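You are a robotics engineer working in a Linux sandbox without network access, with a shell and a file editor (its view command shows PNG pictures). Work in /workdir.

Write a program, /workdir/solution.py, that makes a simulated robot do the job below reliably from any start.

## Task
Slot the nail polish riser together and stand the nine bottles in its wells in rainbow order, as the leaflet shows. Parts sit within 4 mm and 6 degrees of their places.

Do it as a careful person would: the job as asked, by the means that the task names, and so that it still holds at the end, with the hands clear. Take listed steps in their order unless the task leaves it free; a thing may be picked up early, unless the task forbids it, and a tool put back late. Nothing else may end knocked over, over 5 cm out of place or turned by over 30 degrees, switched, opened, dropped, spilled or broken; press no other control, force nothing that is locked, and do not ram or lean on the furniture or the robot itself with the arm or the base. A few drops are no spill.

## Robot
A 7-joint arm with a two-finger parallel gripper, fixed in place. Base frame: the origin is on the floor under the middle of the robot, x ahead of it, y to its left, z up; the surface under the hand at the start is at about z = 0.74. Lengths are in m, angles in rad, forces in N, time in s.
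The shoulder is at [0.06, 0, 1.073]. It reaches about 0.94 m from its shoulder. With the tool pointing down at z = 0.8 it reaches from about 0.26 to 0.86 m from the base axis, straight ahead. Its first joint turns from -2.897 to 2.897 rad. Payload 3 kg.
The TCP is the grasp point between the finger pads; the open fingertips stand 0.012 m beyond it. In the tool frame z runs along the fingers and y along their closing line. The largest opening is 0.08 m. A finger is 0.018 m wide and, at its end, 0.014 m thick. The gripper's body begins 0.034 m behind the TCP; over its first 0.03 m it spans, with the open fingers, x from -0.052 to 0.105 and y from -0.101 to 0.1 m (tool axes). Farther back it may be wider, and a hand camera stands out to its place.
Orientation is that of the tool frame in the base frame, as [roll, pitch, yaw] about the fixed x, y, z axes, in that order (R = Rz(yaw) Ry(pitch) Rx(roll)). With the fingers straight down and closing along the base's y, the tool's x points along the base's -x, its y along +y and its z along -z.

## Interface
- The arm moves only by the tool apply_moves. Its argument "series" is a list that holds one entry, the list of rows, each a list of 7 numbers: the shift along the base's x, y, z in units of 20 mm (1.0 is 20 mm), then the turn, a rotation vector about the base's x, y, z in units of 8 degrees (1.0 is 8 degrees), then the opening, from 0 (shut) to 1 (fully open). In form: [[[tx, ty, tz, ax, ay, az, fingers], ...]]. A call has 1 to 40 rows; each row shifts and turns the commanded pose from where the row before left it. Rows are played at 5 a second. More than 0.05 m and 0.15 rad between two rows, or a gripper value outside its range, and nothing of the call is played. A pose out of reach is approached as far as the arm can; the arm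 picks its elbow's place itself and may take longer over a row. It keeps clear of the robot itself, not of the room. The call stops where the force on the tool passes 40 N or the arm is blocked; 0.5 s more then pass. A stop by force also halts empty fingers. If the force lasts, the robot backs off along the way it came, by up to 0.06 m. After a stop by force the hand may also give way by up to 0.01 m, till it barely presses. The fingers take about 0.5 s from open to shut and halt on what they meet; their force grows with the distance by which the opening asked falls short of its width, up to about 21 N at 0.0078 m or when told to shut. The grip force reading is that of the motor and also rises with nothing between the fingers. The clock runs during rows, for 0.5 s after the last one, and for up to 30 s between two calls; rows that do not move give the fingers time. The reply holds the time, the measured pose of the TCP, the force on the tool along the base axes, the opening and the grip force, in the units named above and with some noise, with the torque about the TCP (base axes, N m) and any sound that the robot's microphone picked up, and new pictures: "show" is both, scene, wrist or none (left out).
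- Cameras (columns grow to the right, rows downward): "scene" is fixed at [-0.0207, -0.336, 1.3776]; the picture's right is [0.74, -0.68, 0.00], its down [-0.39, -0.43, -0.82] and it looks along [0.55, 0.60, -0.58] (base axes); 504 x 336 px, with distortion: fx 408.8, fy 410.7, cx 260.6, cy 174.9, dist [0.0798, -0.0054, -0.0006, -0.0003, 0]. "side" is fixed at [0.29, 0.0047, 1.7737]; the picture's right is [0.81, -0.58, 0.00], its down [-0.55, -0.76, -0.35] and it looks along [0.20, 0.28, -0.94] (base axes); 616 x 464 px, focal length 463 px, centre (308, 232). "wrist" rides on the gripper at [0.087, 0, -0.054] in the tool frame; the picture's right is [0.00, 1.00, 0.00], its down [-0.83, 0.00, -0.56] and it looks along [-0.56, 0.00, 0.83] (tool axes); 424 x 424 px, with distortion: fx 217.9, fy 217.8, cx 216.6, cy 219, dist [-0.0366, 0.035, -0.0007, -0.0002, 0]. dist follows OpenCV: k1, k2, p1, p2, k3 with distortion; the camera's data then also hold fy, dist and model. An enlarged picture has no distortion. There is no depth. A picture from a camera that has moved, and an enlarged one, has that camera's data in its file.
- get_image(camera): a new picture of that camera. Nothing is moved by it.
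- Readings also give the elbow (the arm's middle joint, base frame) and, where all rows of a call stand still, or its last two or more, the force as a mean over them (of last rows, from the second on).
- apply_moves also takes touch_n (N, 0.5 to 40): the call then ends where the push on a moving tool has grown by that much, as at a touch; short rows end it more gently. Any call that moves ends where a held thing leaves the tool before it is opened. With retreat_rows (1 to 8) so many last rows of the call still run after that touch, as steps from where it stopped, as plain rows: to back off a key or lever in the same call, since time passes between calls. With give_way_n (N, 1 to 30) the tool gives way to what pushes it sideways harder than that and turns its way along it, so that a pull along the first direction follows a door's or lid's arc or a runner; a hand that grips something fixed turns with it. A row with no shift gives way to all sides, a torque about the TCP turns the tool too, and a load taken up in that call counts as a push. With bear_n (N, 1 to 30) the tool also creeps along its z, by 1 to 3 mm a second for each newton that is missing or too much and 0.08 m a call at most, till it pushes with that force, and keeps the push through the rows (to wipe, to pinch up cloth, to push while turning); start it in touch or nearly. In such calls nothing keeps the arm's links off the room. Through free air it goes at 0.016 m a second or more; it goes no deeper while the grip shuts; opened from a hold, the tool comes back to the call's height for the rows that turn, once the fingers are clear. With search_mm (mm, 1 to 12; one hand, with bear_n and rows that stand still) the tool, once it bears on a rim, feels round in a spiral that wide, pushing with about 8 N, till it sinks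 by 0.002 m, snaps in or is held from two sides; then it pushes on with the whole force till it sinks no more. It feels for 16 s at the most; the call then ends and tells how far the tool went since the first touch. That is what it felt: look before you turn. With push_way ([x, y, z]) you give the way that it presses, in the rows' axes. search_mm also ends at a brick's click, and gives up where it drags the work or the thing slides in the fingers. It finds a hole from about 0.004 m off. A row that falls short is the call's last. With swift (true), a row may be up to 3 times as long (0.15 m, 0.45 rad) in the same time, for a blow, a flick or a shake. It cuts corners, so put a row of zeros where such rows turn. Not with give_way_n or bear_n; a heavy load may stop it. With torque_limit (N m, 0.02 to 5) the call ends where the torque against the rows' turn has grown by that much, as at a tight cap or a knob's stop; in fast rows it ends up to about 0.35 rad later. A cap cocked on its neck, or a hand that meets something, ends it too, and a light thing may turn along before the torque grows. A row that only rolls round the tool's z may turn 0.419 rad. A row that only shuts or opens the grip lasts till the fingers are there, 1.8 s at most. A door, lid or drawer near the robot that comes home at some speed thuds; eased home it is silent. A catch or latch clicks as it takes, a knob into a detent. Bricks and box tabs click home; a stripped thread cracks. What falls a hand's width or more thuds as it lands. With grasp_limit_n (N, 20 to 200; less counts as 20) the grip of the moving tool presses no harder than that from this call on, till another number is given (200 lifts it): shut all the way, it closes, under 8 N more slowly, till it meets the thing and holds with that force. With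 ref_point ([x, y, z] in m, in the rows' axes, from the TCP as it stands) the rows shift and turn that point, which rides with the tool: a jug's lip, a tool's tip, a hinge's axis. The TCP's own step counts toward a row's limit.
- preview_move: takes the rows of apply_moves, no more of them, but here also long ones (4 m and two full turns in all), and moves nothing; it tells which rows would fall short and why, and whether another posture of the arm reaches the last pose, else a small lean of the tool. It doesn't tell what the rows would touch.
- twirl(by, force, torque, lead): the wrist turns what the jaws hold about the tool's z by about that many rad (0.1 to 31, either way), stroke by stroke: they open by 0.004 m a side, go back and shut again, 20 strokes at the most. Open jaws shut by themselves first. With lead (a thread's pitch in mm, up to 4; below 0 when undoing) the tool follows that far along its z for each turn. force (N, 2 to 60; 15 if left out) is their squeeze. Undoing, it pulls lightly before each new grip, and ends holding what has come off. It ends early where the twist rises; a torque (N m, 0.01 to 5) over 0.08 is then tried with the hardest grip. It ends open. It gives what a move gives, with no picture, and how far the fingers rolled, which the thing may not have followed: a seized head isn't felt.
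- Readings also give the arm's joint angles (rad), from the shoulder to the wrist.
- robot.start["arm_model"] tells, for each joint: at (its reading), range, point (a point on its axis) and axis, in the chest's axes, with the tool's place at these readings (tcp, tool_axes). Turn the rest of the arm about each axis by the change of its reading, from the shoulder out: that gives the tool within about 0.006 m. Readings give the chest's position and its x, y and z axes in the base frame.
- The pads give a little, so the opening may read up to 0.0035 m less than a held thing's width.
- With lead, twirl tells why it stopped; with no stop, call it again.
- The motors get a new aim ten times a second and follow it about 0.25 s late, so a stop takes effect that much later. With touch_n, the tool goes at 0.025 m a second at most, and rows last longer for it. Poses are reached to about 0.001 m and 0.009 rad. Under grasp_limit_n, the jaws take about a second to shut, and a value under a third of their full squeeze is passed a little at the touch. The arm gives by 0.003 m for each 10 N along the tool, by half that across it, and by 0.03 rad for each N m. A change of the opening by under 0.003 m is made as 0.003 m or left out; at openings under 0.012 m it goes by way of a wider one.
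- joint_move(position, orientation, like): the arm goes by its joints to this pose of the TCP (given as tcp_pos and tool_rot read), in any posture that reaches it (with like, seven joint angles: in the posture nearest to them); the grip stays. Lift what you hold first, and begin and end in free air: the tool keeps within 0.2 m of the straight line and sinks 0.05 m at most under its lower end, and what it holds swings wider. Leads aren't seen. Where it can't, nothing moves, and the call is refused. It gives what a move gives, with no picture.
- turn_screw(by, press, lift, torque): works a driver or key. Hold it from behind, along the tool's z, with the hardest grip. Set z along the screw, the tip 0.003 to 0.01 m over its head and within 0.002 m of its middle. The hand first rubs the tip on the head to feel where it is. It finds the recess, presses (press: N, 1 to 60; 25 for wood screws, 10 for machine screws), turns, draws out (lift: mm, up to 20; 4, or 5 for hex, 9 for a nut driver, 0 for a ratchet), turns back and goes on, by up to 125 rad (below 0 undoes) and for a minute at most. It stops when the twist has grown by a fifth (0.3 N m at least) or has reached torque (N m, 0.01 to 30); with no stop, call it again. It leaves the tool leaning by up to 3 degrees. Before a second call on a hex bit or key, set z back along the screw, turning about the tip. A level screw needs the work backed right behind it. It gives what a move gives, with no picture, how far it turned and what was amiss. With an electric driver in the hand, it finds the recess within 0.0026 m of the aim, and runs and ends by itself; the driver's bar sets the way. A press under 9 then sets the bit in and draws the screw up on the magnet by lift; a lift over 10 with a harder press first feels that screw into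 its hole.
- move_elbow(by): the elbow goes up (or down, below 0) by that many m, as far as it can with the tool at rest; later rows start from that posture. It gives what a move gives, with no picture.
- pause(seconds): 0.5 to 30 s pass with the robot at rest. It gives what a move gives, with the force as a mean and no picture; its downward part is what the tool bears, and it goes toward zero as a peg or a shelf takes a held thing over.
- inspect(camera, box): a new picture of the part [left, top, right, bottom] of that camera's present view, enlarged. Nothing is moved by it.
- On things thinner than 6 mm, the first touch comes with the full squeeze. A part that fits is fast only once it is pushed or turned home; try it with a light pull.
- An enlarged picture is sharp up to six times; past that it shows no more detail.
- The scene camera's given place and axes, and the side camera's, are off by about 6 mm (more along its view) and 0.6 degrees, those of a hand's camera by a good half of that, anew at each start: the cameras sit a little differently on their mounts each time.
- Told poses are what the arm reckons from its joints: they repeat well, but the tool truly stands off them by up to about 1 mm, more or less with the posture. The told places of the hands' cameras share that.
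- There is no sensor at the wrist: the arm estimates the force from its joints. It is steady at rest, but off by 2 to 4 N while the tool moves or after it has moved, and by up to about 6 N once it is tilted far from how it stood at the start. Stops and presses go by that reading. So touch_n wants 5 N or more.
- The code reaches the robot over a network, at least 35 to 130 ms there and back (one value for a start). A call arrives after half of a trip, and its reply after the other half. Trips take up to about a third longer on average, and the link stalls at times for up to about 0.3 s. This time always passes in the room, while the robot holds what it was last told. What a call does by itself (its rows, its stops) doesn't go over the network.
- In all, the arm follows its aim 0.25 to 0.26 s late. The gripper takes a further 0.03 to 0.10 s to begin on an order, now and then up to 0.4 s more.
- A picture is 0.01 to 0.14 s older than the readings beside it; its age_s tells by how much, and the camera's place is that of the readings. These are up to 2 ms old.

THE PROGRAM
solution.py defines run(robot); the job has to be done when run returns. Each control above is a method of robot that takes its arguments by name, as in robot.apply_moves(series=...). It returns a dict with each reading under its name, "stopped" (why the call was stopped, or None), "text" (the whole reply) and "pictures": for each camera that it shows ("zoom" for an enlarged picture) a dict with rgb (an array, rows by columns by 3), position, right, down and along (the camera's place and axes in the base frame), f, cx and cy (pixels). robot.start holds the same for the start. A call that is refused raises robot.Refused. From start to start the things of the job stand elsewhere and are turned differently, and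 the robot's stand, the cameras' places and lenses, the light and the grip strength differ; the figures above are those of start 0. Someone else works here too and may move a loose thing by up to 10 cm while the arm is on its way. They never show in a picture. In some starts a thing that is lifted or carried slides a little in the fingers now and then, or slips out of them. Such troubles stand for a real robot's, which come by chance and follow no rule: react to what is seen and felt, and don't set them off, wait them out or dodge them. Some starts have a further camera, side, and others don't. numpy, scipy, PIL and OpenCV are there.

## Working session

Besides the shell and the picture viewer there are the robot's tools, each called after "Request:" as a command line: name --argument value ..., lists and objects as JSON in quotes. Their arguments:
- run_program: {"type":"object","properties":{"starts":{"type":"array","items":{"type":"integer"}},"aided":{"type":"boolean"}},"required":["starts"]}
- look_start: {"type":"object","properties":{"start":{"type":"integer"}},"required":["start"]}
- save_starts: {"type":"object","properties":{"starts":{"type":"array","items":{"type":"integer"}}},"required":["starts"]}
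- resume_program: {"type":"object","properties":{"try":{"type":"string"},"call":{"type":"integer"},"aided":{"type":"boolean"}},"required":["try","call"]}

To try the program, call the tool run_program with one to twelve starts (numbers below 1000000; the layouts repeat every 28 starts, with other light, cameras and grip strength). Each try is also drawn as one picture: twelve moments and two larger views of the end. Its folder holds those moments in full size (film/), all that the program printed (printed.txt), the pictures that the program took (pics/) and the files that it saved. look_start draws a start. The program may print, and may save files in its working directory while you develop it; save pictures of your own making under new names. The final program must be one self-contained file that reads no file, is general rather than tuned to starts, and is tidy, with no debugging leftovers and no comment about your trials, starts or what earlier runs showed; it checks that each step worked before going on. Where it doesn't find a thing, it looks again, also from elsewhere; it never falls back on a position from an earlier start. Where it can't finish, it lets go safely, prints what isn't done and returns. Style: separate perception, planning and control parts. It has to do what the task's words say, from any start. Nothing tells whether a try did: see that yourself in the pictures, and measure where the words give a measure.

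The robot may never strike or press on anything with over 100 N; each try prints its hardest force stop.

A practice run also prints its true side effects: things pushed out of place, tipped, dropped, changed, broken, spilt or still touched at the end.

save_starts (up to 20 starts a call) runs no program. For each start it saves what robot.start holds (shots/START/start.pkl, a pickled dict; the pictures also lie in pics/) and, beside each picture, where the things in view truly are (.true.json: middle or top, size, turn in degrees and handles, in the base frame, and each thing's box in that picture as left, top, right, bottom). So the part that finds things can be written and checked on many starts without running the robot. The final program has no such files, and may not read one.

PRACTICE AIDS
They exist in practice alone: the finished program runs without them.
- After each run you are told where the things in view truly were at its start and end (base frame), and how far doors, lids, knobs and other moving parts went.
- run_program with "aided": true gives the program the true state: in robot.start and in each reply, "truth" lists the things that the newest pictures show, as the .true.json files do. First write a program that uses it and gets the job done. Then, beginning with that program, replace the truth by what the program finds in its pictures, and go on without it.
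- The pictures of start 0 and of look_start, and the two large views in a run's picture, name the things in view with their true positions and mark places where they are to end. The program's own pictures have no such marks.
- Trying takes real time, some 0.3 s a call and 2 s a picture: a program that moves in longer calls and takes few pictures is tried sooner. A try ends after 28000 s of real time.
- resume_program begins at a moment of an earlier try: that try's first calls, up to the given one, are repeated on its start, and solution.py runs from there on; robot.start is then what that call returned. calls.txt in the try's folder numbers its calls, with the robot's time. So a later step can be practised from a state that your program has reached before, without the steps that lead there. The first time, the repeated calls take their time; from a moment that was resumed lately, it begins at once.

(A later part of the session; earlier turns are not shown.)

View /workdir/runs/023_start116/film.png

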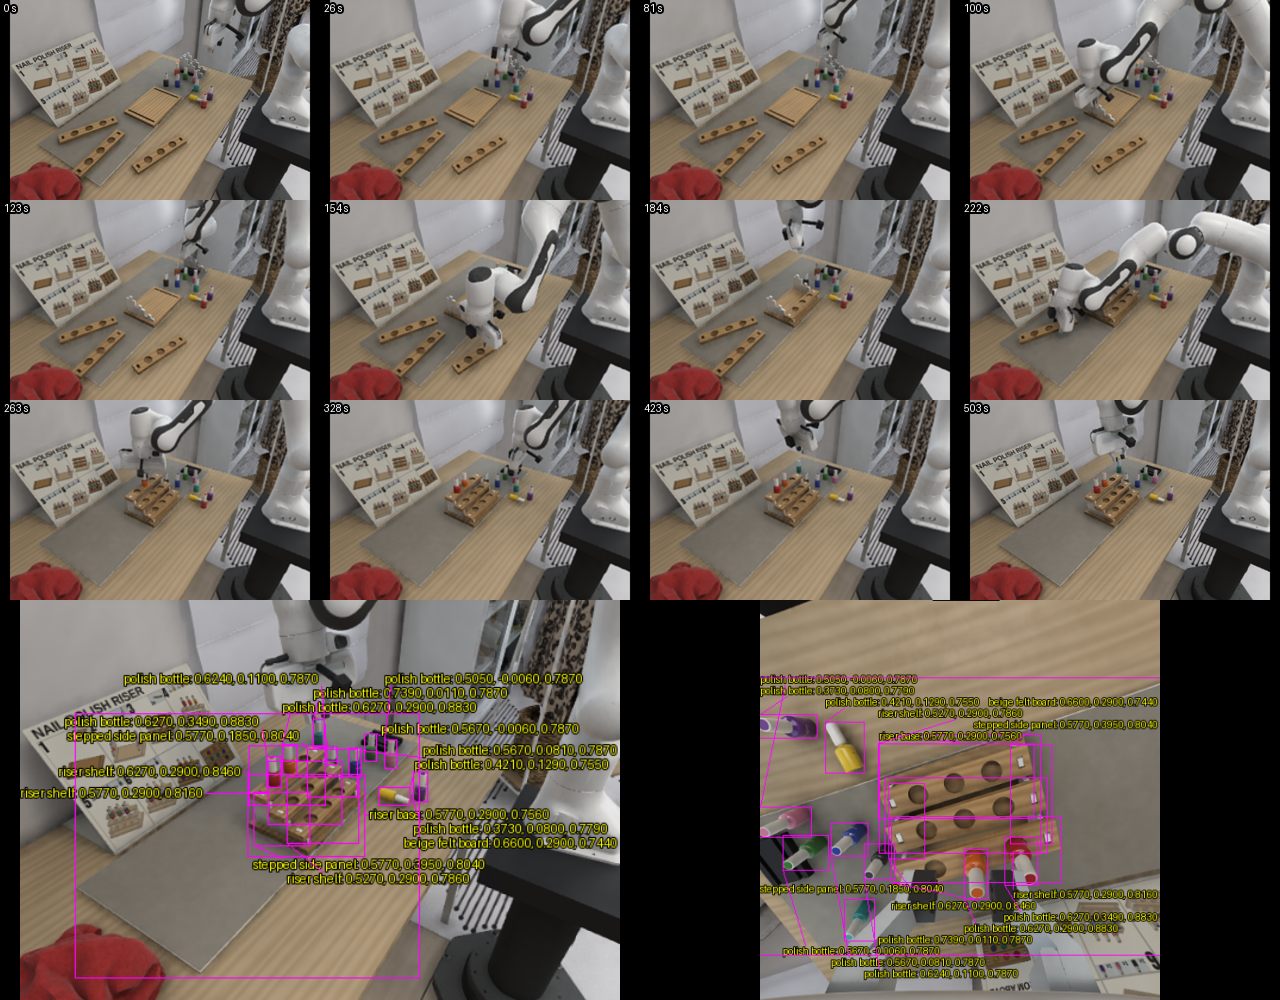

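```bash
cd /workdir; cat src/45_plan.py
```

```text
HOVER = 80 * MM                     # the hand looks at a part, or at its place, from this far above it
CRUISE_Z = FELT_Z + BOTTLE_HEIGHT + 15 * MM    # fingers and load cross the table at this height at least
EYE = np.array([87, 0, -54]) * MM   # the camera's place on the hand
ROOMY = 12 * MM                     # more clearance than this is no better


class Space:
    """Tells how far the hand, the arm and a load stay from the given things and from the surroundings."""

    def __init__(self, world, things):
        self.world = world
        self.points = np.vstack([moved(thing.pose, thing.shape.skin) for thing in things] + [np.zeros((0, 3))])

    def near(self, point, radius):
        return self.points[(np.abs(self.points - point) < radius).all(1)]

    def hand(self, tool, opening):
        solids = hand_solids(round(opening / MM))
        corners = moved(tool, np.vstack([solid.corners for solid in solids]))
        if room_at(corners, self.world.floor).min() < 0.9 * MM:
            return -1.0
        local = moved(inverse(tool), self.points)
        local = local[(np.abs(local[:, :2]) < 0.14).all(1) & (local[:, 2] < 0.045)]
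        gaps = [solid.gap(local).min(initial=np.inf) for solid in solids]
        return min(*gaps, room_at(corners, [self.world.leaflet]).min() - 8 * MM)

    def forearm(self, joints):
        along = np.linspace(joints[3], joints[4], 6)
        gaps = [np.linalg.norm(self.near(point, 0.1) - point, axis=1).min(initial=np.inf) for point in along]
        return min(*gaps, room_at(along, self.world.floor + [self.world.leaflet]).min()) - 75 * MM

    def sight(self, tool, target):
        """How far the line from the hand's camera to just short of the target passes from everything."""
        eye = moved(tool, EYE)
        line = eye + np.outer(np.linspace(0.1, 0.7, 9), target - eye)
        return np.linalg.norm(self.near(line[4], 0.08)[:, None] - line, axis=-1).min(initial=np.inf)

    def load(self, part):
        return min(room_at(self.near(part.middle, part.shape.radius + 30 * MM), [part]).min(initial=np.inf),
                   room_at(moved(part.pose, part.shape.corners), [self.world.leaflet]).min())


@dataclass(eq=False)
class Grip:
    """A way to hold a part: the hand's pose in the part's frame, the width between the pads, and a cost."""
    pose: np.ndarray
    width: float
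    cost: float


def tip_grip(edge, heading, pitch, width, cost):
    """A slanted grip with the fingertips' lower edge at this point; in mm and degrees."""
    pose = tool_pose((0, 0, 0), heading * DEG, pitch * DEG)
    return Grip(shifted(pose, (np.array(edge) - pose[:3, :3] @ (-9, 0, 12)) * MM), width * MM, cost)


def panel_grips():
    """By the faces of the high end; lying, by the sides of the highest tab, or from its foot to a lower tab."""
    standing = [Grip(tool_pose((0, y * MM, z * MM), heading * DEG, pitch * DEG), 8 * MM, cost + abs(pitch) / 30)
                for y, z, heading, cost in ((36, 74, 90, 0), (50, 78, 90, 0.5), (36, 74, -90, 2))
                for pitch in (0, -15, 15, -30, 30)]
    by_tab = [tip_grip((side * depth, 50, z), heading, pitch, 16, 5 - depth)
              for side, heading in ((-1, 180), (1, 0)) for depth in (2.8, 1.5, 0.2)
              for pitch, z in ((-45, 92.5), (-55, 95.5), (-62, 98.7), (-90, 103.5))]
    across = [Grip(pose_of((0, y, height / 2), (0, side * np.pi / 2, 0)) @ tool_pose(UP * (12 - depth) * MM, heading * DEG),
                   height, 7 - depth)
              for y, height in zip(STEP_Y[:2], TREAD_Z + TAB_HEIGHT)
              for side in (-1, 1) for heading in (-90, 90) for depth in (2.8, 0.2)]
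    return standing + by_tab + across


def shelf_grips():
    """Across its width from above; by the web between two wells when it is far off; or by an end, to turn it over."""
    level = [Grip(tool_pose((x * MM, 0, BOARD + abs(pitch) / 15 * MM), 0, pitch * DEG), 46 * MM, (x / 45) ** 2 + abs(pitch) / 30)
             for x in (0, -20, 20, -40, 40, -60, 60, -85, 85) for pitch in (0, -12, 12, -24, 24, -36, 36)]
    by_web = [tip_grip((x, y, 8.5), 90, pitch, 31, 5) for x in (-30, 30) for y, pitch in ((3.6, 32), (1.3, 40), (-0.8, 48))]
    by_end = [tip_grip((96, 0, z), heading, pitch, 46, 7) for z, heading, pitch in ((2.5, 0, 45), (13.5, 180, -135))]
    on_edge = [Grip(pose_of(UP * BOARD / 2, (side * np.pi / 2, 0, 0)) @ tip_grip((96, 0, 0), 0, 45, 0, 0).pose, BOARD, 7)
               for side in (-1, 1)]
    return level + by_web + by_end + on_edge


def bottle_grips():
    """By the cap, from above or at a slant that lets it be picked up lying and put down standing; or by the body."""
    steep = [Grip(tool_pose((0, 0, 68 * MM), 0, pitch * DEG), 17.5 * MM, abs(pitch) / 30) for pitch in (0, -10, 10, -22, 22)]
    slanted = [Grip(tool_pose((np.sign(pitch) * 3 * MM, 0, 65 * MM), 0, pitch * DEG), 17.5 * MM, 1)
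               for pitch in (-35, 35, -42, 42, -50, 50, -58, 58, -66, 66)]
    return steep + slanted + [Grip(tool_pose((0, 0, 22 * MM), 0, pitch * DEG), 30 * MM, 3) for pitch in (-90, 90)]


GRIPS = {PANEL: panel_grips(), SHELF: shelf_grips(), BOTTLE: bottle_grips()}
# The ways to set a part down: as it goes into the riser, and in between when it has to be turned for that.
UPRIGHT = {shape: [flat_pose(0, 0, 0, yaw * DEG) for yaw in range(0, turn, 45)]
           for shape, turn in ((PANEL, 360), (SHELF, 180), (BOTTLE, 45))}
SIDEWAYS = {shape: [flat_pose(0, 0, 0, yaw * DEG) @ resting(shape, 0, side) for yaw in range(0, 360, 45) for side in sides]
            for shape, sides in ((PANEL, (-90, 90)), (SHELF, (90,)), (BOTTLE, (90,)))}


@dataclass
class Stance:
    """The hand at a part: the part's pose, the hand's pose, how far the fingers open there, and a cost."""
    part: np.ndarray
    tool: np.ndarray
    opening: float
    cost: float


def spun(shape, poses):
    """The (cost, pose) pairs with all their twins; a twin costs the more, the farther it is turned."""
    turning = 0.3 * (shape is BOTTLE)
    return [(cost + turning * (1 - twin[0, 0]), pose @ twin) for cost, pose in poses for twin in twins(shape)]


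def best_stance(reach, space, shape, poses, grip, margins):
    """Of the part's (cost, pose) pairs, the one at which the hand has this grip most easily; None if it can't."""
    options = []
    for cost, pose in spun(shape, poses):
        tool = pose @ grip.pose
        lean = np.arccos(np.clip(-tool[2, 2], -1, 1))
        if lean < 68 * DEG and abs(tool[2, 1]) < 0.5:
            options.append((cost + lean / (60 * DEG) + 5 * abs(tool[2, 1]), pose, tool))
    if not options:
        return None
    spare, joints = reach.solve([shifted(tool, UP * lift) for lift in (0, HOVER) for _, _, tool in options])
    spare = spare.reshape(2, -1).min(0)
    costs = np.array([option[0] for option in options]) + 2 * ramp(spare, 0.25, 0)
    best = None
    for i in [i for i in np.argsort(costs) if spare[i] > 0][:60]:
        if best and costs[i] >= best.cost:
            break
        _, pose, tool = options[i]
        rooms = [min(space.hand(tool, grip.width + 2 * margin), margin + 4 * MM) for margin in margins]
        opening = grip.width + 2 * margins[np.argmax(rooms)]
        room = min(max(rooms), space.forearm(joints[i]))
        if room > 1.5 * MM:
            room = min(room, *(space.hand(shifted(tool, UP * lift), opening) for lift in (15 * MM, 35 * MM, 60 * MM)))
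        cost = costs[i] + 3 * ramp(room, min(ROOMY, max(margins) + 4 * MM), 0) ** 2
        cost += 2 * ramp(space.sight(tool, moved(pose, shape.middle)), 14 * MM, 4 * MM)
        if room > 1.5 * MM and (best is None or cost < best.cost):
            best = Stance(pose, tool, opening, cost)
    return best


def pick_stance(reach, space, part, grip):
    pose = part.pose
    if part.shape is BOTTLE:
        heading = yaw_of(pose[:3, 2] if tilt_of(pose) > 5 * DEG else pose[:3, 3])
        pose = aligned(BOTTLE, pose, flat_pose(0, 0, 0, heading))
    return best_stance(reach, space, part.shape, [(0, pose)], grip, np.array([8, 6, 4, 2.5]) * MM)


def put_stance(reach, space, shape, goals, grip):
    return best_stance(reach, space, shape, goals, grip, [4 * MM])


@dataclass
class Move:
    """A part's way, in one grip, from where it is to its place or else to a free spot."""
    part: Thing
    grip: Grip
    pick: Stance
    put: Stance
    cost: float
    place: Place = None
    setbacks: int = 0


def plan_move(reach, part, goals, space, tried=()):
    """The easiest move of the part to one of the (cost, pose) goals, or None."""
    lifted = [space.load(part.at(shifted(part.pose, UP * lift))) for lift in (0, 10 * MM, 25 * MM, 50 * MM)]
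    if min(lifted) < min(lifted[0], 0) - 2.5 * MM:
        return None
    best = None
    costs = {grip: grip.cost + 0.3 * tried.count((part.name, grip)) ** 2 for grip in GRIPS[part.shape]}
    for grip, cost in sorted(costs.items(), key=lambda entry: entry[1]):
        limit = best.cost if best else np.inf
        pick = pick_stance(reach, space, part, grip) if cost < limit else None
        put = put_stance(reach, space, part.shape, goals, grip) if pick and cost + pick.cost < limit else None
        if put and cost + pick.cost + put.cost < limit:
            best = Move(part, grip, pick, put, cost + pick.cost + put.cost)
    return best


def free_spots(world, part, rests=UPRIGHT, away_from=None):
    """(cost, pose) pairs at which the part can be set down on the felt or the table, well clear of all else."""
    grid = Grid(world.felt, (-0.44, 0.44), (-0.34, 0.14), 20 * MM)
    spots = grid.points(0).reshape(-1, 3)
    radii = np.linalg.norm(spots[:, :2], axis=1)
    spots = spots[(radii > 0.38) & (radii < 0.74)]
    if away_from is not None:
        spots = spots[np.linalg.norm((spots - away_from.middle)[:, :2], axis=1) > 0.17]
    places = []
    for rest in rests[part.shape]:
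        turned = flat_pose(0, 0, 0, yaw_of(world.felt[:3, 0])) @ rest
        outline = spots[:, None] + moved(turned, part.shape.skin[::len(part.shape.skin) // 40]) * (1, 1, 0)
        inset = world.felt_inset(outline)
        on_felt, on_table = inset.min(1) > 12 * MM, inset.max(1) < -12 * MM
        room = room_at(outline + UP * (FELT_Z + 8 * MM), world.things(without=[part])).min(1)
        room = np.minimum(room, room_at(outline + UP * (FELT_Z + 8 * MM), [world.base]).min(1) - 35 * MM)
        room = np.minimum(room, moved(inverse(world.felt), outline)[..., 1].min(1) - TABLE_Y[0])
        for i in np.flatnonzero((on_felt | on_table) & (room > 30 * MM)):
            pose = shifted(turned, spots[i] + UP * (FELT_Z if on_felt[i] else TABLE_Z))
            places.append((2 * ramp(room[i], 0.09, 0.03) + 2 * distance(pose, part.pose) + 0.3 * on_table[i], pose))
    chosen = []
    for cost, pose in sorted(places, key=lambda place: place[0]):
        if all(distance(pose, other) > 70 * MM or not np.allclose(pose[:3, :3], other[:3, :3]) for _, other in chosen):
            chosen.append((cost, pose))
            if len(chosen) == 12 + 3 * len(rests[part.shape]):
                break
    return chosen


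def poses_between(a, b, stride, swing):
    """Poses from after `a` to `b`, at most `stride` and about `swing` apart, turning within the wrist's range."""
    start, end = tool_angles(a), tool_angles(b)
    count = int(max(1, np.ceil(distance(a, b) / stride), np.ceil(np.abs(end - start).sum() / swing)))
    return [tool_pose(a[:3, 3] + t * (b[:3, 3] - a[:3, 3]), *(start + t * (end - start)))
            for t in np.arange(1, count + 1) / count]


class Planner:
    """Chooses what to move next and by which way, from what the world model holds."""

    def __init__(self, reach, world):
        self.reach, self.world = reach, world
        self.tried = []     # the (part name, grip) pairs used so far; the same again costs more

    def space(self, *without):
        return Space(self.world, self.world.things(without=without))

    def open_places(self):
        """The empty places of the leaflet's first step that isn't done."""
        for step in (PLACES[:2], PLACES[2:3], PLACES[3:4], PLACES[4:5], PLACES[5:8], PLACES[8:11], PLACES[11:]):
            if places := [place for place in step if place not in self.world.seated]:
                return places
        return []

    def next_move(self):
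        """The next move of the job, a move that makes it possible, or None."""
        tasks = [(part, place) for place in self.open_places() for part in self.world.loose() if place.takes(part)]
        move = None if self.world.seated else self.out_of_the_way()
        if move is None:
            moves = filter(None, (self.into_place(part, place, self.space(part)) for part, place in tasks))
            move = min(moves, key=lambda move: move.cost + 30 * self.overhang(move.place), default=None)
        for part, place in tasks:
            move = move or self.regrip(part, place, self.space(part)) or self.unblock(part, place)
        return move

    def overhang(self, place):
        """How far out on the raised side this place is, where the base lies across the felt's edge and can rock."""
        base = self.world.base
        inset = self.world.felt_inset(moved(base.pose @ place.pose, place.shape.middle))
        return max(0, inset if tilt_of(base.pose) > 1.5 * DEG else -inset)

    def seat_for(self, part, place):
        """The place's seat as a list of goals, which is empty while a loose part lies in the way."""
        seat = self.world.seat(place)
        in_the_way = [other for other in self.world.loose() if other.name != part.name
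                      and any(gap_between(part.at(shifted(seat, UP * lift)), other) < 0 for lift in (0, 40 * MM))]
        return [] if in_the_way else [(0, seat)]

    def into_place(self, part, place, space):
        move = plan_move(self.reach, part, self.seat_for(part, place), space, self.tried)
        if move:
            move.place = place
        return move

    def set_aside(self, part, space, away_from=None):
        return plan_move(self.reach, part, free_spots(self.world, part, away_from=away_from), space, self.tried)

    def regrip(self, part, place, space):
        """A move to a free spot from which the part can go on; it may have to be laid another way first."""
        onward = self.space(part)
        spots = [spot for spot in free_spots(self.world, part) if self.into_place(part.at(spot[1]), place, onward)]
        move = plan_move(self.reach, part, spots, space, self.tried)
        if move is None and tilt_of(part.pose) > 20 * DEG:
            turned = [spot for spot in free_spots(self.world, part, SIDEWAYS)
                      if plan_move(self.reach, part.at(spot[1]), spots[:4], onward)]
            move = plan_move(self.reach, part, turned, space, self.tried)
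        return move

    def unblock(self, part, place):
        """A move that takes away a loose part which keeps the hand from this one."""
        loose = [other for other in self.world.loose() if other is not part]
        bare = self.space(part, *loose)
        wish = self.into_place(part, place, bare) or self.regrip(part, place, bare)
        if wish is None:
            return None

        def room(other):
            space = Space(self.world, [other])
            return min(space.hand(wish.pick.tool, wish.pick.opening), space.hand(wish.put.tool, wish.put.opening),
                       space.load(part.at(shifted(part.pose, UP * 20 * MM))), space.load(part.at(wish.put.part)))

        for other in sorted(loose, key=room):
            move = self.set_aside(other, self.space(other), part) if room(other) < 40 * MM else None
            if move:
                return move
        return None

    def out_of_the_way(self):
        """A move for a part that would be much harder to get at once the riser stands beside it, or None."""
        def effort(part, things):
            space = Space(self.world, things)
            stances = ((grip, pick_stance(self.reach, space, part, grip)) for grip in GRIPS[part.shape])
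            return min((grip.cost + stance.cost for grip, stance in stances if stance), default=np.inf)

        base = self.world.base
        for part in self.world.loose():
            if part.shape is not PANEL and gap_between(part, base) < 0.1:
                before = PLACES[:4] if part.shape is SHELF else [place for place in PLACES if place.name != part.name]
                riser = [Thing(place.name, place.shape, base.pose @ place.pose) for place in before]
                if effort(part, [base] + riser) > effort(part, [base]) + 3:
                    if move := self.set_aside(part, self.space(part)):
                        return move
        return None

    def put_down(self, move):
        """Plans the second half of the move anew for the way its part is really held. Returns whether there is one."""
        world, space = self.world, self.space()
        grip = Grip(inverse(world.hold), move.grip.width, 0)
        if move.place and move.place not in self.open_places():
            return self.put_away(move)
        goals = self.seat_for(move.part, move.place) if move.place else [(0, move.put.part)]
        put = put_stance(self.reach, space, move.part.shape, goals, grip)
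        if put is None or not (move.place or space.load(move.part.at(put.part)) > 10 * MM):
            return self.put_away(move)
        move.put = put
        return True

    def put_away(self, move, away_from=None):
        """Sends the held part to a free spot instead. Returns whether there is one."""
        part, grip = move.part, Grip(inverse(self.world.hold), move.grip.width, 0)
        spots = [(cost + extra, pose) for rests, extra in ((UPRIGHT, 0), (SIDEWAYS, 3))
                 for cost, pose in free_spots(self.world, part, rests, away_from)]
        put = put_stance(self.reach, self.space(), part.shape, spots, grip)
        move.place, move.put = None, put or move.put
        return put is not None

    def are_free(self, poses, opening, margin, least_spare=-0.05):
        """For each pose, whether the arm reaches it and stays this far from everything, also a little lower."""
        space = self.space()
        spare, joints = self.reach.solve(poses)
        for pose, travel, links in zip(poses, spare, joints):
            lower = shifted(pose, -UP * 15 * MM)
            load = self.world.load(lower)
            yield (travel >= least_spare and min(space.hand(lower, opening), space.forearm(links)) > margin
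                   and (load is None or min(space.load(load), lowest_of(load) - FELT_Z) > margin))

    def path(self, start, end, opening):
        """Waypoints that lead up, across and down to `end`, level if the arm's reach allows; None if there is no way."""
        load = self.world.load(start)
        hanging = start[2, 3] - lowest_of(load) if load else 20 * MM
        lowest = CRUISE_Z + hanging if distance(start, end) > 30 * MM else 0
        low, high = (max(z, lowest) for z in sorted((start[2, 3], end[2, 3])))
        heights = [*np.arange(high, 1.25, 15 * MM), *np.arange(high, low - 1 * MM, -15 * MM), low]
        middle = (start[:3, 3] + end[:3, 3]) / 2
        detour = tool_pose((*unit(middle[:2]) * 0.52, 0), (tool_angles(start)[0] + tool_angles(end)[0]) / 2)
        least_spare = min(-0.05, *self.reach.solve([start])[0])
        for corners, height in itertools.product(([start, end], [start, detour, end]), heights):
            raised = [shifted(pose, UP * max(0, height - pose[2, 3])) for pose in corners]
            poses = [pose for a, b in zip(raised, raised[1:]) for pose in poses_between(a, b, 30 * MM, 0.2)]
            if self.reach.solve(raised[:1])[0][0] >= least_spare and all(self.are_free(poses, opening, 8 * MM, least_spare)):
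                return raised + [end]
        return None

    def viewpoint(self, eye, target, away, heading, pitch):
        """A pose of the hand near this heading and pitch with `target` this far ahead of its camera, or None."""
        options = sorted(itertools.product((0, -30, 30, -60, 60), (0, -10, 10, -20, 20, -32, 32)),
                         key=lambda change: abs(change[0]) / 2 + abs(change[1]))
        poses = [tool_pose((0, 0, 0), heading + turn * DEG, pitch + lean * DEG) for turn, lean in options]
        poses = [shifted(pose, target - moved(pose @ eye, UP * away)) for pose in poses]
        poses = [pose for pose, spare in zip(poses, self.reach.solve(poses)[0]) if spare > 0.05 and pose[2, 3] > TABLE_Z + 0.17]
        return next(itertools.compress(poses, self.are_free(poses, OPEN, 30 * MM)), None) if poses else None
```

```bash
cd /workdir; cat src/70_job.py; cat src/60_control.py
```

```text
# ======================================================================================
# The job
# ======================================================================================

class Setback(Exception):
    """A step didn't work out. The job takes a new look and goes on from what it finds."""


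class Stuck(Exception):
    """The job can't go on."""


class Lookout:
    """Takes the hand to where it can see, and keeps the world model up to date."""

    def __init__(self, arm, world, planner):
        self.arm, self.world, self.planner = arm, world, planner

    def travel(self, end):
        path = self.planner.path(self.arm.aim, end, max(self.arm.width, self.arm.opening))
        trouble = self.arm.follow(path) if path else "there is no free way"
        if trouble:
            raise Setback(trouble)

    def look(self, zoom=1.0, toward=None):
        return self.arm.look(self.world.load, zoom, toward)

    def views_of(self, target, away, sides, zoom=1.0):
        """Views of a point from these (turn, pitch) sides in degrees, as far as the arm can get there."""
        views = []
        for turn, pitch in sides:
            pose = self.planner.viewpoint(self.arm.eye, target, away, yaw_of(target) + turn * DEG, pitch * DEG)
            if pose is not None:
                self.travel(pose)
                views.append(self.look(zoom))
        return views

    def overview(self, turn=0, pitch=23):
        """Views that together cover the felt and the table round it."""
        targets = [moved(self.world.felt, (x, -0.12, FELT_Z - TABLE_Z)) for x in (-0.3, 0, 0.3)]
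        if np.linalg.norm(targets[0] - self.arm.pose[:3, 3]) > np.linalg.norm(targets[-1] - self.arm.pose[:3, 3]):
            targets.reverse()
        return [view for target in targets for view in self.views_of(target, 0.46, [(turn, pitch)])]

    def survey(self):
        """Finds the felt and the base, calibrates the hand's camera on the base, then finds the other things."""
        world, camera = self.world, self.arm.camera
        for turn, pitch in ((0, 23), (60, 10), (-60, 10)):
            views = self.overview(turn, pitch)
            felt, score = find_felt(views) if views else (None, 0)
            if score > 0.3:
                world.set_felt(felt)
                camera.grey = felt_grey(views, felt)
                world.find_first_base(views)
            if not world.base.lost:
                break
        else:
            raise Stuck("the base is nowhere to be seen")
        close = self.views_of(world.base.middle, 0.34, ((-80, 6), (0, 26), (0, -6), (90, 17), (170, 11)), 1.8)
        mount = calibrate(world.base, views + close, [])
        if mount is None:
            world.base.lost = True
            raise Setback("the views of the base don't agree")
        camera.mount = mount
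        world.measure_riser(close, (5, 5, 4, 2, 2, 2))
        world.find_surroundings(views)
        world.find(views)
        bottles = [part.middle for part in world.loose() if part.shape is BOTTLE]
        if bottles:
            views += self.views_of(np.mean(bottles, 0), 0.36, ((90, 3), (0, 26)), 1.5)
            world.recheck(views)
            world.find(views)

    def search(self):
        """Looks for what is lost: first where it was, then all over the table and from other sides."""
        world = self.world
        for stage, (turn, pitch) in enumerate(((0, 15), (0, 23), (70, 10), (-70, 10))):
            last_seen = (world.missing() + [world.base])[0].middle * (1, 1, 0) + UP * (FELT_Z + 20 * MM)
            views = self.overview(turn, pitch) if stage else []
            views += self.views_of(last_seen, 0.36, ((turn + 45, pitch), (turn - 45, pitch)))
            if views:
                world.recheck(views)
                missing = world.missing()
                world.find(views, thorough=True)
                for part in [part for part in missing if not part.lost and part is not world.base]:
                    self.confirm(part, views)
            if not world.missing():
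                return

    def confirm(self, part, views):
        """Checks a part that has been found in a strange place in a closer view of its own."""
        if part.shape is not BOTTLE or tilt_of(part.pose) > 5 * DEG:
            close = self.views_of(part.middle, 0.26, ((0, 10),), 1.3)
            part.lost = (self.world.measure(part, close, (3, 3, 3, 4, 4, 3)) is False
                         or self.world.measure(part, views + close, (1, 1, 1, 1, 1, 1)) is False)

    def inspect_riser(self):
        """Checks every part of the riser in new views from both sides of its front."""
        world = self.world
        front = wrapped(yaw_of(world.base.pose[:3, 1]) - yaw_of(world.base.middle)) / DEG
        views = self.views_of(world.base.middle + UP * 70 * MM, 0.33, ((front - 30, 15), (front + 30, 15)), 1.4)
        world.inspect(views)


class Handler:
    """Carries out moves, and checks each of their steps in a picture."""

    # Where a part is tried next (mm from where it seems to belong) after it has met the rim of its place.
    TRIALS = ((0, 0), (0, 0), (0, -1.3), (0, 1.3), (1.3, 0), (-1.3, 0), (0, -2.5), (0, 2.5), (2.5, 0), (-2.5, 0))

    def __init__(self, arm, world, lookout):
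        self.arm, self.world, self.lookout = arm, world, lookout

    def feel(self, *waypoints):
        if trouble := self.arm.feel(waypoints):
            raise Setback(trouble)

    def go(self, pose):
        if trouble := self.arm.follow([pose], 20 * MM):
            raise Setback(trouble)

    def rise(self, height):
        self.go(shifted(self.arm.aim, UP * height))

    def close_look(self, shape, pose):
        return self.lookout.look(1.5 if shape is BOTTLE else 1.0, moved(pose, shape.middle))

    def check_surroundings(self, view):
        known = self.world.loose()
        self.world.review(view)
        if gone := [part for part in known if part.lost]:
            raise Setback("%s is no longer where it was" % gone[0].name)

    def check_hold(self, view):
        if not self.world.measure_hold(view):
            raise Setback("%s isn't seen in the hand" % self.world.held.name)

    def locate(self, move, view, spread):
        """The pose at which the hand has the move's grip on its part, as this view shows the part."""
        part = move.part
        if part.shape is BOTTLE and tilt_of(part.pose) < 3.5 * DEG:
            part.pose, spread = pose_of(part.middle - BOTTLE.middle), (*spread[:3], 0, 0, 0)
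        if not self.world.measure(part, [view], spread):
            part.lost = True
            raise Setback("%s is no longer where it was" % part.name)
        shift, turn = mismatch(part.shape, part.pose, move.pick.part)
        if shift > 5 * MM or turn > 6 * DEG:
            raise Setback("%s lies a little differently" % part.name)
        return aligned(part.shape, part.pose, move.pick.part) @ move.grip.pose

    def pick(self, move):
        arm, part = self.arm, move.part
        arm.opening = move.pick.opening
        self.lookout.travel(shifted(move.pick.tool, UP * HOVER))
        view = self.lookout.look()
        tool = self.locate(move, view, (3, 3, 1, 1, 1, 2))
        self.check_surroundings(view)
        self.feel(shifted(tool, UP * 60 * MM), tool)
        tool = self.locate(move, self.close_look(part.shape, part.pose), (1.5, 1.5, 0.7, 0.7, 0.7, 1))
        if distance(tool, arm.pose) > 2 * MM:
            self.feel(tool)
        arm.set_fingers(0)
        if abs(arm.width - move.grip.width) > 4 * MM:
            arm.set_fingers(move.pick.opening)
            part.lost = True
            raise Setback("the fingers didn't close on %s" % part.name)
        self.world.take(part, arm.pose, move.grip.pose)
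        if part.shape is PANEL and gap_between(part, self.world.base) < -2 * MM:    # leaning, it would jam in its slot
            self.go(self.tool_for(stood_along(part.pose, self.world.base.pose[:3, 2])))
        self.rise(25 * MM)

    def carry(self, move):
        """Takes the held part to above where it is to go. Returns whether it is still held as it was."""
        hold = self.world.hold
        self.lookout.travel(shifted(move.put.tool, UP * HOVER))
        view = self.lookout.look()
        self.check_hold(view)
        if not move.place:
            self.check_surroundings(view)
        elif self.measure_seat(move, view, (3, 3, 1, 0.5, 0.5, 1.5)) is None:
            self.world.base.lost = True
            raise Setback("the riser is no longer where it was")
        shift, turn = mismatch(move.part.shape, hold, self.world.hold)
        return shift < 25 * MM and turn < 6 * DEG

    def measure_seat(self, move, view, spread):
        """The pose that the move's part gets in its place, as this view shows the riser; None if it isn't there."""
        world, place = self.world, move.place
        if world.measure_riser([view], spread) is False:
            return None
        for _, carrier in world.carriers(place):
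            world.measure(carrier, [view], (0.5, 0.5, 0.3, 0.2, 0.4, 0.2))
        seat = aligned(place.shape, world.seat(place), move.put.part)
        if distance(seat, move.put.part) > 5 * MM:
            raise Setback("the riser stands a little differently")
        return seat

    def tool_for(self, pose, lift=0.0, offset=(0, 0)):
        """The hand's pose that has the held part at this pose, lifted and shifted along the part's own x and y."""
        return shifted(pose, UP * lift + pose[:3, :2] @ offset) @ inverse(self.world.hold)

    def put(self, move):
        """Puts the held part where it is to go. Returns whether the look from above leaves no doubt about it."""
        if move.place:
            self.insert(move)
        else:
            self.set_down(move)
        self.release(move)
        if move.place:
            shift, turn = mismatch(move.part.shape, move.part.pose, self.world.seat(move.place))
            tied = len(self.world.seated) > 3       # panels may lean in their slots till the first shelf rights them
            return shift < 3 * MM and turn < 2 * DEG and tied
        return True

    def press(self, seat, offset, force):
        """Pushes the held part toward its seat with up to this force. Returns how far its highest end stays out."""
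        part = self.world.held
        trouble = self.arm.feel([self.tool_for(seat, -(force / 3 + 1) * MM, offset)], force, 3 * MM)
        if self.arm.width < 2 * MM:
            raise Setback(trouble)
        self.check_hold(self.close_look(part.shape, seat))
        return moved(aligned(part.shape, part.pose, seat) - seat, part.shape.corners)[:, 2].max()

    def insert(self, move):
        """Lowers the held part into its place; where it meets the rim, lifts it, looks again and tries anew."""
        world, part, depth, hold = self.world, move.part, move.place.depth, self.world.hold
        seat = aligned(part.shape, world.seat(move.place), move.put.part)
        self.feel(self.tool_for(seat, 55 * MM), self.tool_for(seat, depth + 12 * MM))
        for offset in np.array(self.TRIALS) * MM:
            view = self.close_look(part.shape, seat)
            self.check_hold(view)
            if mismatch(part.shape, hold, world.hold)[1] > 8 * DEG:
                raise Setback("%s has swung in the fingers" % part.name)
            seat = self.measure_seat(move, view, (1, 1, 0.5, 0.2, 0.2, 0.4))
            if seat is None:
                raise Setback("the riser isn't seen well enough")
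            self.go(self.tool_for(seat, depth + 5 * MM, offset))
            height = self.press(seat, offset, 7)
            if 3 * MM < height < depth - 1.5 * MM:
                height = self.press(seat, offset, 14)
            if height < depth / 2 and mismatch(part.shape, part.pose, seat)[0] < 6 * MM:
                if height < -1.2 * MM:      # the base has rocked under the push, and is let up gently
                    self.arm.follow([shifted(self.arm.aim, -UP * height)], 1 * MM)
                part.pose = seat
                return
            self.rise(depth + 9 * MM + seat[2, 3] - part.pose[2, 3])
        raise Setback("%s won't go into its place" % part.name)

    def set_down(self, move):
        self.feel(self.tool_for(move.put.part, 55 * MM), self.tool_for(move.put.part, 15 * MM))
        self.check_hold(self.close_look(move.part.shape, move.put.part))
        self.arm.feel([self.tool_for(move.put.part, 6 * MM), self.tool_for(move.put.part, -5 * MM)], 6, 3 * MM)
        move.part.pose = self.arm.pose @ self.world.hold

    def release(self, move):
        world, part = self.world, move.part
        self.arm.set_fingers(move.put.opening)
        world.held = None
        self.rise(HOVER)
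        view = self.lookout.look()
        if move.place:
            world.measure_riser([view], (1, 1, 0.5, 0.2, 0.2, 0.4))
        part.lost = not world.measure(part, [view], (0.7, 0.7, 0.5, 0.5, 0.7, 0.5) if move.place else (2, 2, 2, 1, 1, 2))
        world.note_places()
        if part.lost:
            raise Setback("%s didn't stay where it was put" % part.name)


class Job:
    """Works through the leaflet, one move at a time, from whatever state the pictures show."""

    PATIENCE = 28       # how many steps may follow one another without the riser growing

    def __init__(self, robot):
        self.robot = robot
        self.arm = Arm(robot)
        self.world = World(find_felt([View(robot.start["pictures"]["scene"])])[0])
        self.planner = Planner(Reach(robot.start), self.world)
        self.lookout = Lookout(self.arm, self.world, self.planner)
        self.handler = Handler(self.arm, self.world, self.lookout)
        self.patience = self.PATIENCE
        self.surveyed = False
        self.sought = []        # what was still missing after the last search
        self.unsure = False     # whether something was amiss at the riser since it was last inspected
        self.move = None

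    def search(self):
        missing = len(self.world.missing())
        self.unsure |= self.world.base.lost
        self.lookout.search()
        self.sought = self.world.missing()
        if len(self.sought) >= missing:
            self.patience -= self.PATIENCE // 4

    def step(self):
        """Does the next thing that is called for. Returns whether the job is seen to be done."""
        world, planner = self.world, self.planner
        if not self.surveyed:
            self.lookout.survey()
            self.surveyed = True
        elif world.base.lost or not set(world.missing()) <= set(self.sought):
            self.search()
        elif self.unsure or not planner.open_places():
            self.lookout.inspect_riser()
            self.unsure = False
            return not world.missing() and not planner.open_places()
        elif world.held:
            if not planner.put_down(self.move):
                raise Stuck("there is no room to put %s down" % world.held.name)
            if self.handler.carry(self.move):
                self.unsure = not self.handler.put(self.move)
        elif move := planner.next_move():
            planner.tried.append((move.part.name, move.grip))
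            self.move = move
            self.handler.pick(move)
        else:
            self.search()
            raise Setback("the next part can't be seen or can't be got at")
        return False

    def recover(self):
        """After a setback: notes a part that has slipped out, lifts the hand clear, and gives up a move that keeps failing."""
        arm, world = self.arm, self.world
        if world.held and arm.width < self.move.grip.width - 5 * MM:
            world.held.pose, world.held.lost = arm.pose @ world.hold, True
            world.held = None
            arm.wait(2.0)
        if not all(self.planner.are_free([arm.aim], OPEN, 8 * MM, -np.inf)):
            arm.feel([shifted(arm.aim, UP * HOVER)], 20)
        if world.held:
            self.unsure |= self.move.place is not None
            self.move.setbacks += 1
            if self.move.setbacks % 3 == 0:
                self.planner.put_away(self.move, away_from=world.held)

    def work(self):
        most = 0
        while self.patience > 0:
            try:
                if self.step():
                    return
            except (Setback, self.robot.Refused) as setback:
                print("Setback:", setback)
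                self.recover()
            self.patience -= 1
            if len(self.world.seated) > most:
                most, self.patience = len(self.world.seated), self.PATIENCE
        raise Stuck("it isn't getting any further")

    def let_go(self):
        """Puts down what the hand still holds, on a free spot if there is one, and lifts the hand clear."""
        arm = self.arm
        with suppress(Setback, self.robot.Refused):
            if self.world.held and self.planner.put_away(self.move):
                self.handler.carry(self.move)
                self.handler.put(self.move)
        if self.world.held:
            arm.feel([shifted(arm.aim, UP * (TABLE_Z - arm.aim[2, 3]))], 7)
            arm.set_fingers(arm.width + 10 * MM)
        arm.feel([shifted(arm.aim, UP * max(0, TABLE_Z + 0.25 - arm.aim[2, 3]))], 20)


def run(robot):
    job = Job(robot)
    try:
        job.work()
        print("The riser is built and the nine bottles stand in rainbow order.")
    except Stuck as reason:
        job.let_go()
        undone = [place.name for place in PLACES if job.world.base.lost or place not in job.world.seated]
        print("Stopped: %s. Not in place: %s." % (reason, ", ".join(undone)))


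# ======================================================================================
# Control
# ======================================================================================

class Arm:
    """Moves the hand, works the fingers and takes pictures with the hand's camera."""

    def __init__(self, robot):
        self.robot = robot
        self.note(robot.start)
        self.aim, self.opening = self.pose, OPEN
        picture = robot.start["pictures"]["wrist"]
        self.camera = Camera()
        self.eye = inverse(self.pose) @ camera_pose(picture)
        self.frame_size = np.array(np.shape(picture["rgb"])[1::-1])
        self.lens = picture["f"], np.array([picture["cx"], picture["cy"]])

    def note(self, reply):
        self.pose = pose_of(reply["tcp_pos"], Rotation.from_euler("xyz", reply["tool_rot"]).as_rotvec())
        self.width = reply["width"]

    def play(self, poses, **options):
        """Runs through these poses, one to a row. Returns why the arm stopped short, or None."""
        for first in range(0, len(poses), 40):
            rows = []
            for pose in poses[first:first + 40]:
                shift = (pose[:3, 3] - self.aim[:3, 3]) / (20 * MM)
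                turn = turn_of(pose[:3, :3] @ self.aim[:3, :3].T) / (8 * DEG)
                rows.append([*map(float, shift), *map(float, turn), float(self.opening / OPEN)])
                self.aim = pose
            reply = self.robot.apply_moves(series=[rows], **options)
            self.note(reply)
            if reply["stopped"] or distance(self.pose, self.aim) > 6 * MM:
                self.aim = self.pose
                return reply["stopped"] or "the hand fell short"
        # The commanded pose is only known through the measured one, so the belief in it is eased toward that.
        self.aim = shifted(self.aim, 0.35 * (self.pose - self.aim)[:3, 3])
        return None

    def follow(self, waypoints, stride=40 * MM, **options):
        """Goes through the waypoints in straight lines, with a short halt at each."""
        poses = [self.aim]
        for waypoint in waypoints:
            if not np.allclose(waypoint, poses[-1], atol=1e-5):
                poses += poses_between(poses[-1], waypoint, stride, 0.13) + [waypoint]
        return self.play(poses[1:], **options)

    def feel(self, waypoints, force=10, stride=10 * MM):
        """As `follow`, but slowly, and only till the hand meets this much resistance."""
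        return self.follow(waypoints, stride, touch_n=force)

    def set_fingers(self, opening):
        self.opening = min(opening, OPEN)
        self.play([self.aim] * 3)

    def wait(self, seconds):
        self.note(self.robot.pause(seconds=seconds))

    def look(self, load, zoom=1.0, toward=None):
        """A view, enlarged about the point `toward` as far as the frame allows. `load(tool)` is what the hand holds."""
        f, middle = self.lens
        if toward is not None:
            local = moved(inverse(self.pose @ self.eye), toward)
            middle = middle + f * local[:2] / local[2]
        half = self.frame_size / 2 / zoom
        middle = np.clip(middle, half, self.frame_size - half)
        corners = [float(value) for value in (*(middle - half), *(middle + half))]
        picture = self.robot.inspect(camera="wrist", box=corners)["pictures"]["zoom"]
        self.pose = camera_pose(picture) @ inverse(self.eye)
        return View(picture, self.camera, self.pose, self.width, load(self.pose))
```

```bash
cd /workdir; cat runs/023_start116/calls.txt | cut -c1-200 | tail -70; ls runs/023_start116/pics | tail -30
```

```text
105 231.9 s apply_moves
106 232.0 s inspect
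107 233.2 s apply_moves
108 235.8 s apply_moves
109 235.8 s inspect
110 237.4 s apply_moves
111 238.9 s apply_moves
112 239.0 s inspect
113 244.5 s apply_moves
114 244.6 s inspect
115 249.2 s apply_moves
116 249.3 s inspect
117 250.8 s apply_moves
118 252.0 s apply_moves
119 255.8 s apply_moves
120 255.8 s inspect
121 259.5 s apply_moves
122 259.5 s inspect
123 260.7 s apply_moves
124 262.8 s apply_moves
125 262.8 s inspect
126 264.3 s apply_moves
127 265.9 s apply_moves
128 265.9 s inspect
129 271.9 s apply_moves
130 271.9 s inspect
131 276.5 s apply_moves
132 276.6 s inspect
133 278.1 s apply_moves
134 279.2 s apply_moves
135 283.9 s apply_moves
136 283.9 s inspect
137 287.4 s apply_moves
138 287.4 s inspect
139 288.7 s apply_moves
140 290.9 s apply_moves
141 290.9 s inspect
142 292.2 s apply_moves
143 293.8 s apply_moves
144 293.8 s inspect
145 327.9 s apply_moves
146 328.0 s inspect
147 332.8 s apply_moves
148 332.8 s inspect
149 334.4 s apply_moves
150 335.5 s apply_moves
151 339.9 s apply_moves
152 340.0 s inspect
153 343.6 s apply_moves
154 343.7 s inspect
155 346.2 s apply_moves
156 347.5 s apply_moves
157 349.1 s apply_moves
158 349.1 s inspect
159 385.7 s apply_moves
160 385.8 s inspect
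161 389.6 s apply_moves
162 389.7 s inspect
163 423.0 s apply_moves
164 423.1 s inspect
165 427.0 s apply_moves
166 427.0 s inspect
167 460.8 s apply_moves
168 460.9 s inspect
169 464.7 s apply_moves
170 464.8 s inspect
171 498.5 s apply_moves
172 498.6 s inspect
173 502.4 s apply_moves
174 502.5 s inspect
166_zoom.json
166_zoom.png
170_zoom.json
170_zoom.png
173_zoom.json
173_zoom.png
175_zoom.json
175_zoom.png
179_zoom.json
179_zoom.png
181_zoom.json
181_zoom.png
186_zoom.json
186_zoom.png
189_zoom.json
189_zoom.png
191_zoom.json
191_zoom.png
194_zoom.json
194_zoom.png
196_zoom.json
196_zoom.png
199_zoom.json
199_zoom.png
201_zoom.json
201_zoom.png
204_zoom.json
204_zoom.png
206_zoom.json
206_zoom.png
```

```bash
cd /workdir; cat /tmp/t13.py; echo ------; cat /tmp/t50.py; echo -----; cat /tmp/t54.py; echo ----; cat dev/tr.py; echo ----; cat dev/lib.py; cat dev/build.sh
```

```text
import sys; sys.path.insert(0,'/workdir/dev')
from lib import *
import json
def layout(s):
    seen=[]
    for d in glob.glob('shots/*'):
        if int(d.split('/')[1])%28!=s: continue
        for f in glob.glob(d+'/pics/*.true.json'):
            for t in json.load(open(f))['things']:
                if not any(t['name']==u['name'] and np.linalg.norm(np.subtract(t['centre'],u['centre']))<.01 for u in seen): seen.append(t)
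    return seen
def make(s):
    T=truth_things(layout(s)); st=pickle.load(open(f'shots/{s}/start.pkl','rb'))
    P=[t for t in T if t.shape is PANEL]
    if s in LOGS or len(P)<2: 
        if s in LOGS: return full_world(s)[1:]
        return None,None
    ps=[t.pose for t in P]; H=holder_under(ps); felt=H@pose_of((-.385,.083,-.008))
    W=World(felt); W.clutter['holder']=Thing('holder',HOLDER,H); W.clutter['cloth']=Thing('cloth',Shape([box((-700,-455),(-150,70),(0,70),12)]),felt)
    b=[t for t in T if t.shape is BASE][0]; W.base.pose=aligned(BASE,b.pose,flat_pose(0,0,0,yaw_of(b.pose[:3,3])-np.pi/2)); W.base.lost=False
    rng=np.random.default_rng(s)
    for sh in (PANEL,SHELF,BOTTLE):
        c=[t for t in T if t.shape is sh]; rng.shuffle(c)
        for p,t in zip([p for p in W.parts if p.shape is sh],c):
            p.pose,p.lost=t.pose,False
            if sh is BOTTLE and t.t['tilt']>80: p.pose=pose_of(t.t['centre'])@flat_pose(0,0,0,t.t['yaw']*DEG)@pose_of(turn=(np.pi/2,0,0))@pose_of((0,0,-.039))
    return W,Reach(st)
if __name__=='__main__':
  for s in map(int,sys.argv[1:]):
    W,reach=make(s)
    if W is None: print(s,'no data'); continue
    pl=Planner(reach,W); out=[]; t0=time.time()
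    for k in range(24):
        if not pl.open_places(): break
        m=pl.next_move()
        if m is None: out.append('STUCK '+str([p.name for p in pl.open_places()])); break
        m.part.pose=m.put.part; W.note_places(); q=Rotation.from_matrix(m.grip.pose[:3,:3]); a=np.arctan2(m.grip.pose[0,2]+m.grip.pose[1,2],-m.grip.pose[2,2])/DEG
        if m.cost>2 or not m.place: out.append('%s%s %.1f(p%.0f x%.0f o%.0f %.1f/%.1f)'%('' if m.place else 'PARK ',m.part.name,m.cost,a,m.grip.pose[0,3]/MM,(m.pick.opening-m.grip.width)/MM,m.pick.cost,m.put.cost))
    print(s,'%.0fs'%(time.time()-t0),[p.name for p in W.missing()] or '',' '.join(out),flush=True)
------
import sys; sys.path.insert(0,'/workdir/dev')
from tr import *
import time
T=trace(sys.argv[1]); W=world_of(T['end'])
P=Planner(Reach(T['start']),W)
p=W.by[sys.argv[2]]; print(p.pose.round(3), p.lost)
sp=P.space(p)
print([round(sp.load(p.at(shifted(p.pose, UP*l)))/MM,1) for l in (0,.01,.025,.05)])
for g in GRIPS[p.shape]:
  for tw in twins(p.shape):
    tool=p.pose@tw@g.pose
    lean=np.arccos(np.clip(-tool[2,2],-1,1))/DEG
    if lean<68:
        s=pick_stance(P.reach,sp,p,g)
        print(g.width,round(g.cost,1),'lean %.0f roll %.2f'%(lean,tool[2,1]),(tool[:3,3]/MM).round(),'spare',P.reach.solve([tool,shifted(tool,UP*HOVER)])[0].round(2),'room %.1f'%(sp.hand(tool,g.width+5*MM)/MM), s and round(s.cost,1))
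-----
import sys; sys.path.insert(0,'/workdir/dev')
from tr import *
for run,n in (('021_start24',92),('022_start80',89)):
    T=trace(run); v,W=view(T,n); b=W.base.pose
    print(W.measure_riser([v],(1,1,.5,.2,.2,.4)), rel(b,W.base.pose), tilt_of(W.base.pose)/DEG)
T=trace('022_start20'); W=world_of(T['end'])
P=Planner(Reach(T['start']),W)
for i in range(0):
    t=time.time(); m=P.next_move(); print(m and (m.part.name,m.place and m.place.name,m.cost,m.grip.width, tool_angles(m.pick.tool)/DEG, tool_angles(m.put.tool)/DEG),time.time()-t)
    if not m: break
    m.part.pose=m.put.part; W.note_places()
----
from lib import *
import json
def trace(run):
    d=glob.glob('/workdir/runs/%s'%run)[0]; T=pickle.load(open(d+'/trace.pkl','rb')); T['dir']=d
    T['by']={l['n']:l for l in T['log']}
    for l,f in zip(T['log'],sorted(glob.glob(d+'/pics/*_zoom.png'),key=lambda f:int(f.split('/')[-1].split('_')[0]))): l['file']=f[:-4]
    return T
def world_of(sn):
    W=World(sn['felt'])
    for t,(n,p,lost) in zip([W.base]+W.parts,sn['things']): t.pose,t.lost=frame_of(p[:3,3],*p[:3,:3].T),lost
    for k,(p,lo,hi) in sn['clutter'].items():
        W.clutter[k]=Thing(k,HOLDER if k=='holder' else Shape([box(*zip(lo/MM,hi/MM),12)]),p)
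    W.held=next((t for t in W.parts if t.name==sn['held']),None); W.hold=sn['hold']
    W.by={t.name:t for t in [W.base]+W.parts}
    if 'seated' in sn: W.seated={p:W.by[sn['seated'][p.name]] for p in PLACES if p.name in sn['seated']}
    else: W.note_places()
    return W
def pic(T,n,kind='zoom'):
    f=T['by'][n]['file']; p=json.load(open(f+'.json')); p['rgb']=cv2.imread(f+'.png')[...,::-1].copy(); return p
def view(T,n,W=None,cam=None):
    l=T['by'][n]; W=W or world_of(l['world']); last=T['log'][-1]
    v=View(pic(T,n),cam or Camera(last['mount'],last['grey']),l['tool'],l['width'],W.load(l['tool'])); v.truth=l['truth']; v.n=n
    return v,W
----
import sys,glob,pickle,time,types,os
import numpy as np, cv2
np.set_printoptions(precision=2,suppress=True,linewidth=170)
sys.path.insert(0,'/workdir/dev')
from sheet import sheet
_src=''.join(open(f).read() for f in sorted(glob.glob('/workdir/src/*.py')))
open('/tmp/built.py','w').write(_src)
sys.path.insert(0,'/tmp')
import built
from built import *
LOGS={int(p.split('start')[1].split('/')[0]):p for p in sorted(glob.glob('/workdir/runs/0[01][80]_start*/log.pkl'))}
SH={'riser base':BASE,'stepped side panel':PANEL,'riser shelf':SHELF,'polish bottle':BOTTLE,'panel holder':HOLDER,'beige felt board':FELT}
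def load(s):
    D=pickle.load(open(LOGS[s],'rb'))
    D['cam']=Camera()
    D['views']=[View(l['pic'],D['cam'],l['tool'],l['width']) for l in D['log']]
    D['things']=truth_things(D['truth'])
    return D
def truth_things(truth):
    out=[]
    for i,t in enumerate(truth):
        sh=SH.get(t['name'])
        if sh is None: continue
        P=flat_pose(*t['centre'],t['yaw']*DEG)@pose_of((0,0,-t['size'][2]/2))
        th=Thing(t['name'].split()[-1]+str(i),sh,P); th.t=t; out.append(th)
    return out
def draw(view,things,others=(),k=2,held=None,img=None):
    im=cv2.resize(view.rgb,None,fx=k,fy=k,interpolation=cv2.INTER_CUBIC) if img is None else img
    for t in things:
        for o in outlines_of(t,[view],others,held is not None and t.name==held):
            w=o.measure().misses(t.pose,1.0)[1]
            for p,ww in zip(o.pixels,w):
                cv2.circle(im,tuple(np.round(((p+.5)*k-.5)*4).astype(int)),4,(0,255,0) if ww>.5 else (255,0,255),-1,cv2.LINE_AA,2)
    return im
def rel(a,b):
    d=inverse(a)@b; return np.r_[d[:3,3]/MM,turn_of(d)/DEG]
def world(s):
    D=load(s); w=pickle.load(open('/tmp/worlds.pkl','rb'))[s]; D['cam'].mount,D['cam'].grey=w['cam']; D['felt']=w['felt']
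    D['known']=[Thing(n,BOTTLE if n in COLOURS else dict(base=BASE,shel=SHELF,pane=PANEL,hold=HOLDER)[n[:4]],p) for n,p in w['things']]
    return D
def full_world(s):
    D=world(s); W=World(D['felt']); reach=Reach(D['start'])
    K={t.name:t for t in D['known']}
    away=flat_pose(0,0,0,yaw_of(K['base'].pose[:3,3])-np.pi/2)
    W.base.pose,W.base.lost=aligned(BASE,K['base'].pose,away),False
    for p in W.parts:
        n=p.name if p.name in K else p.name[:5]+str(int(p.name[-1])-1)
        p.pose,p.lost=K[n].pose,False
    W.clutter['holder']=K['holder']; W.clutter['cloth']=find_cloth(D['views'][:3],W.felt)
    return D,W,reach
#!/bin/bash
cd /workdir
if [ "$1" = final ]; then cat src/*.py > solution.py; else cat src/*.py dev/trace.py > solution.py; fi
python -c "import ast;ast.parse(open('solution.py').read())" && python -m pyflakes solution.py 2>/dev/null | head
```

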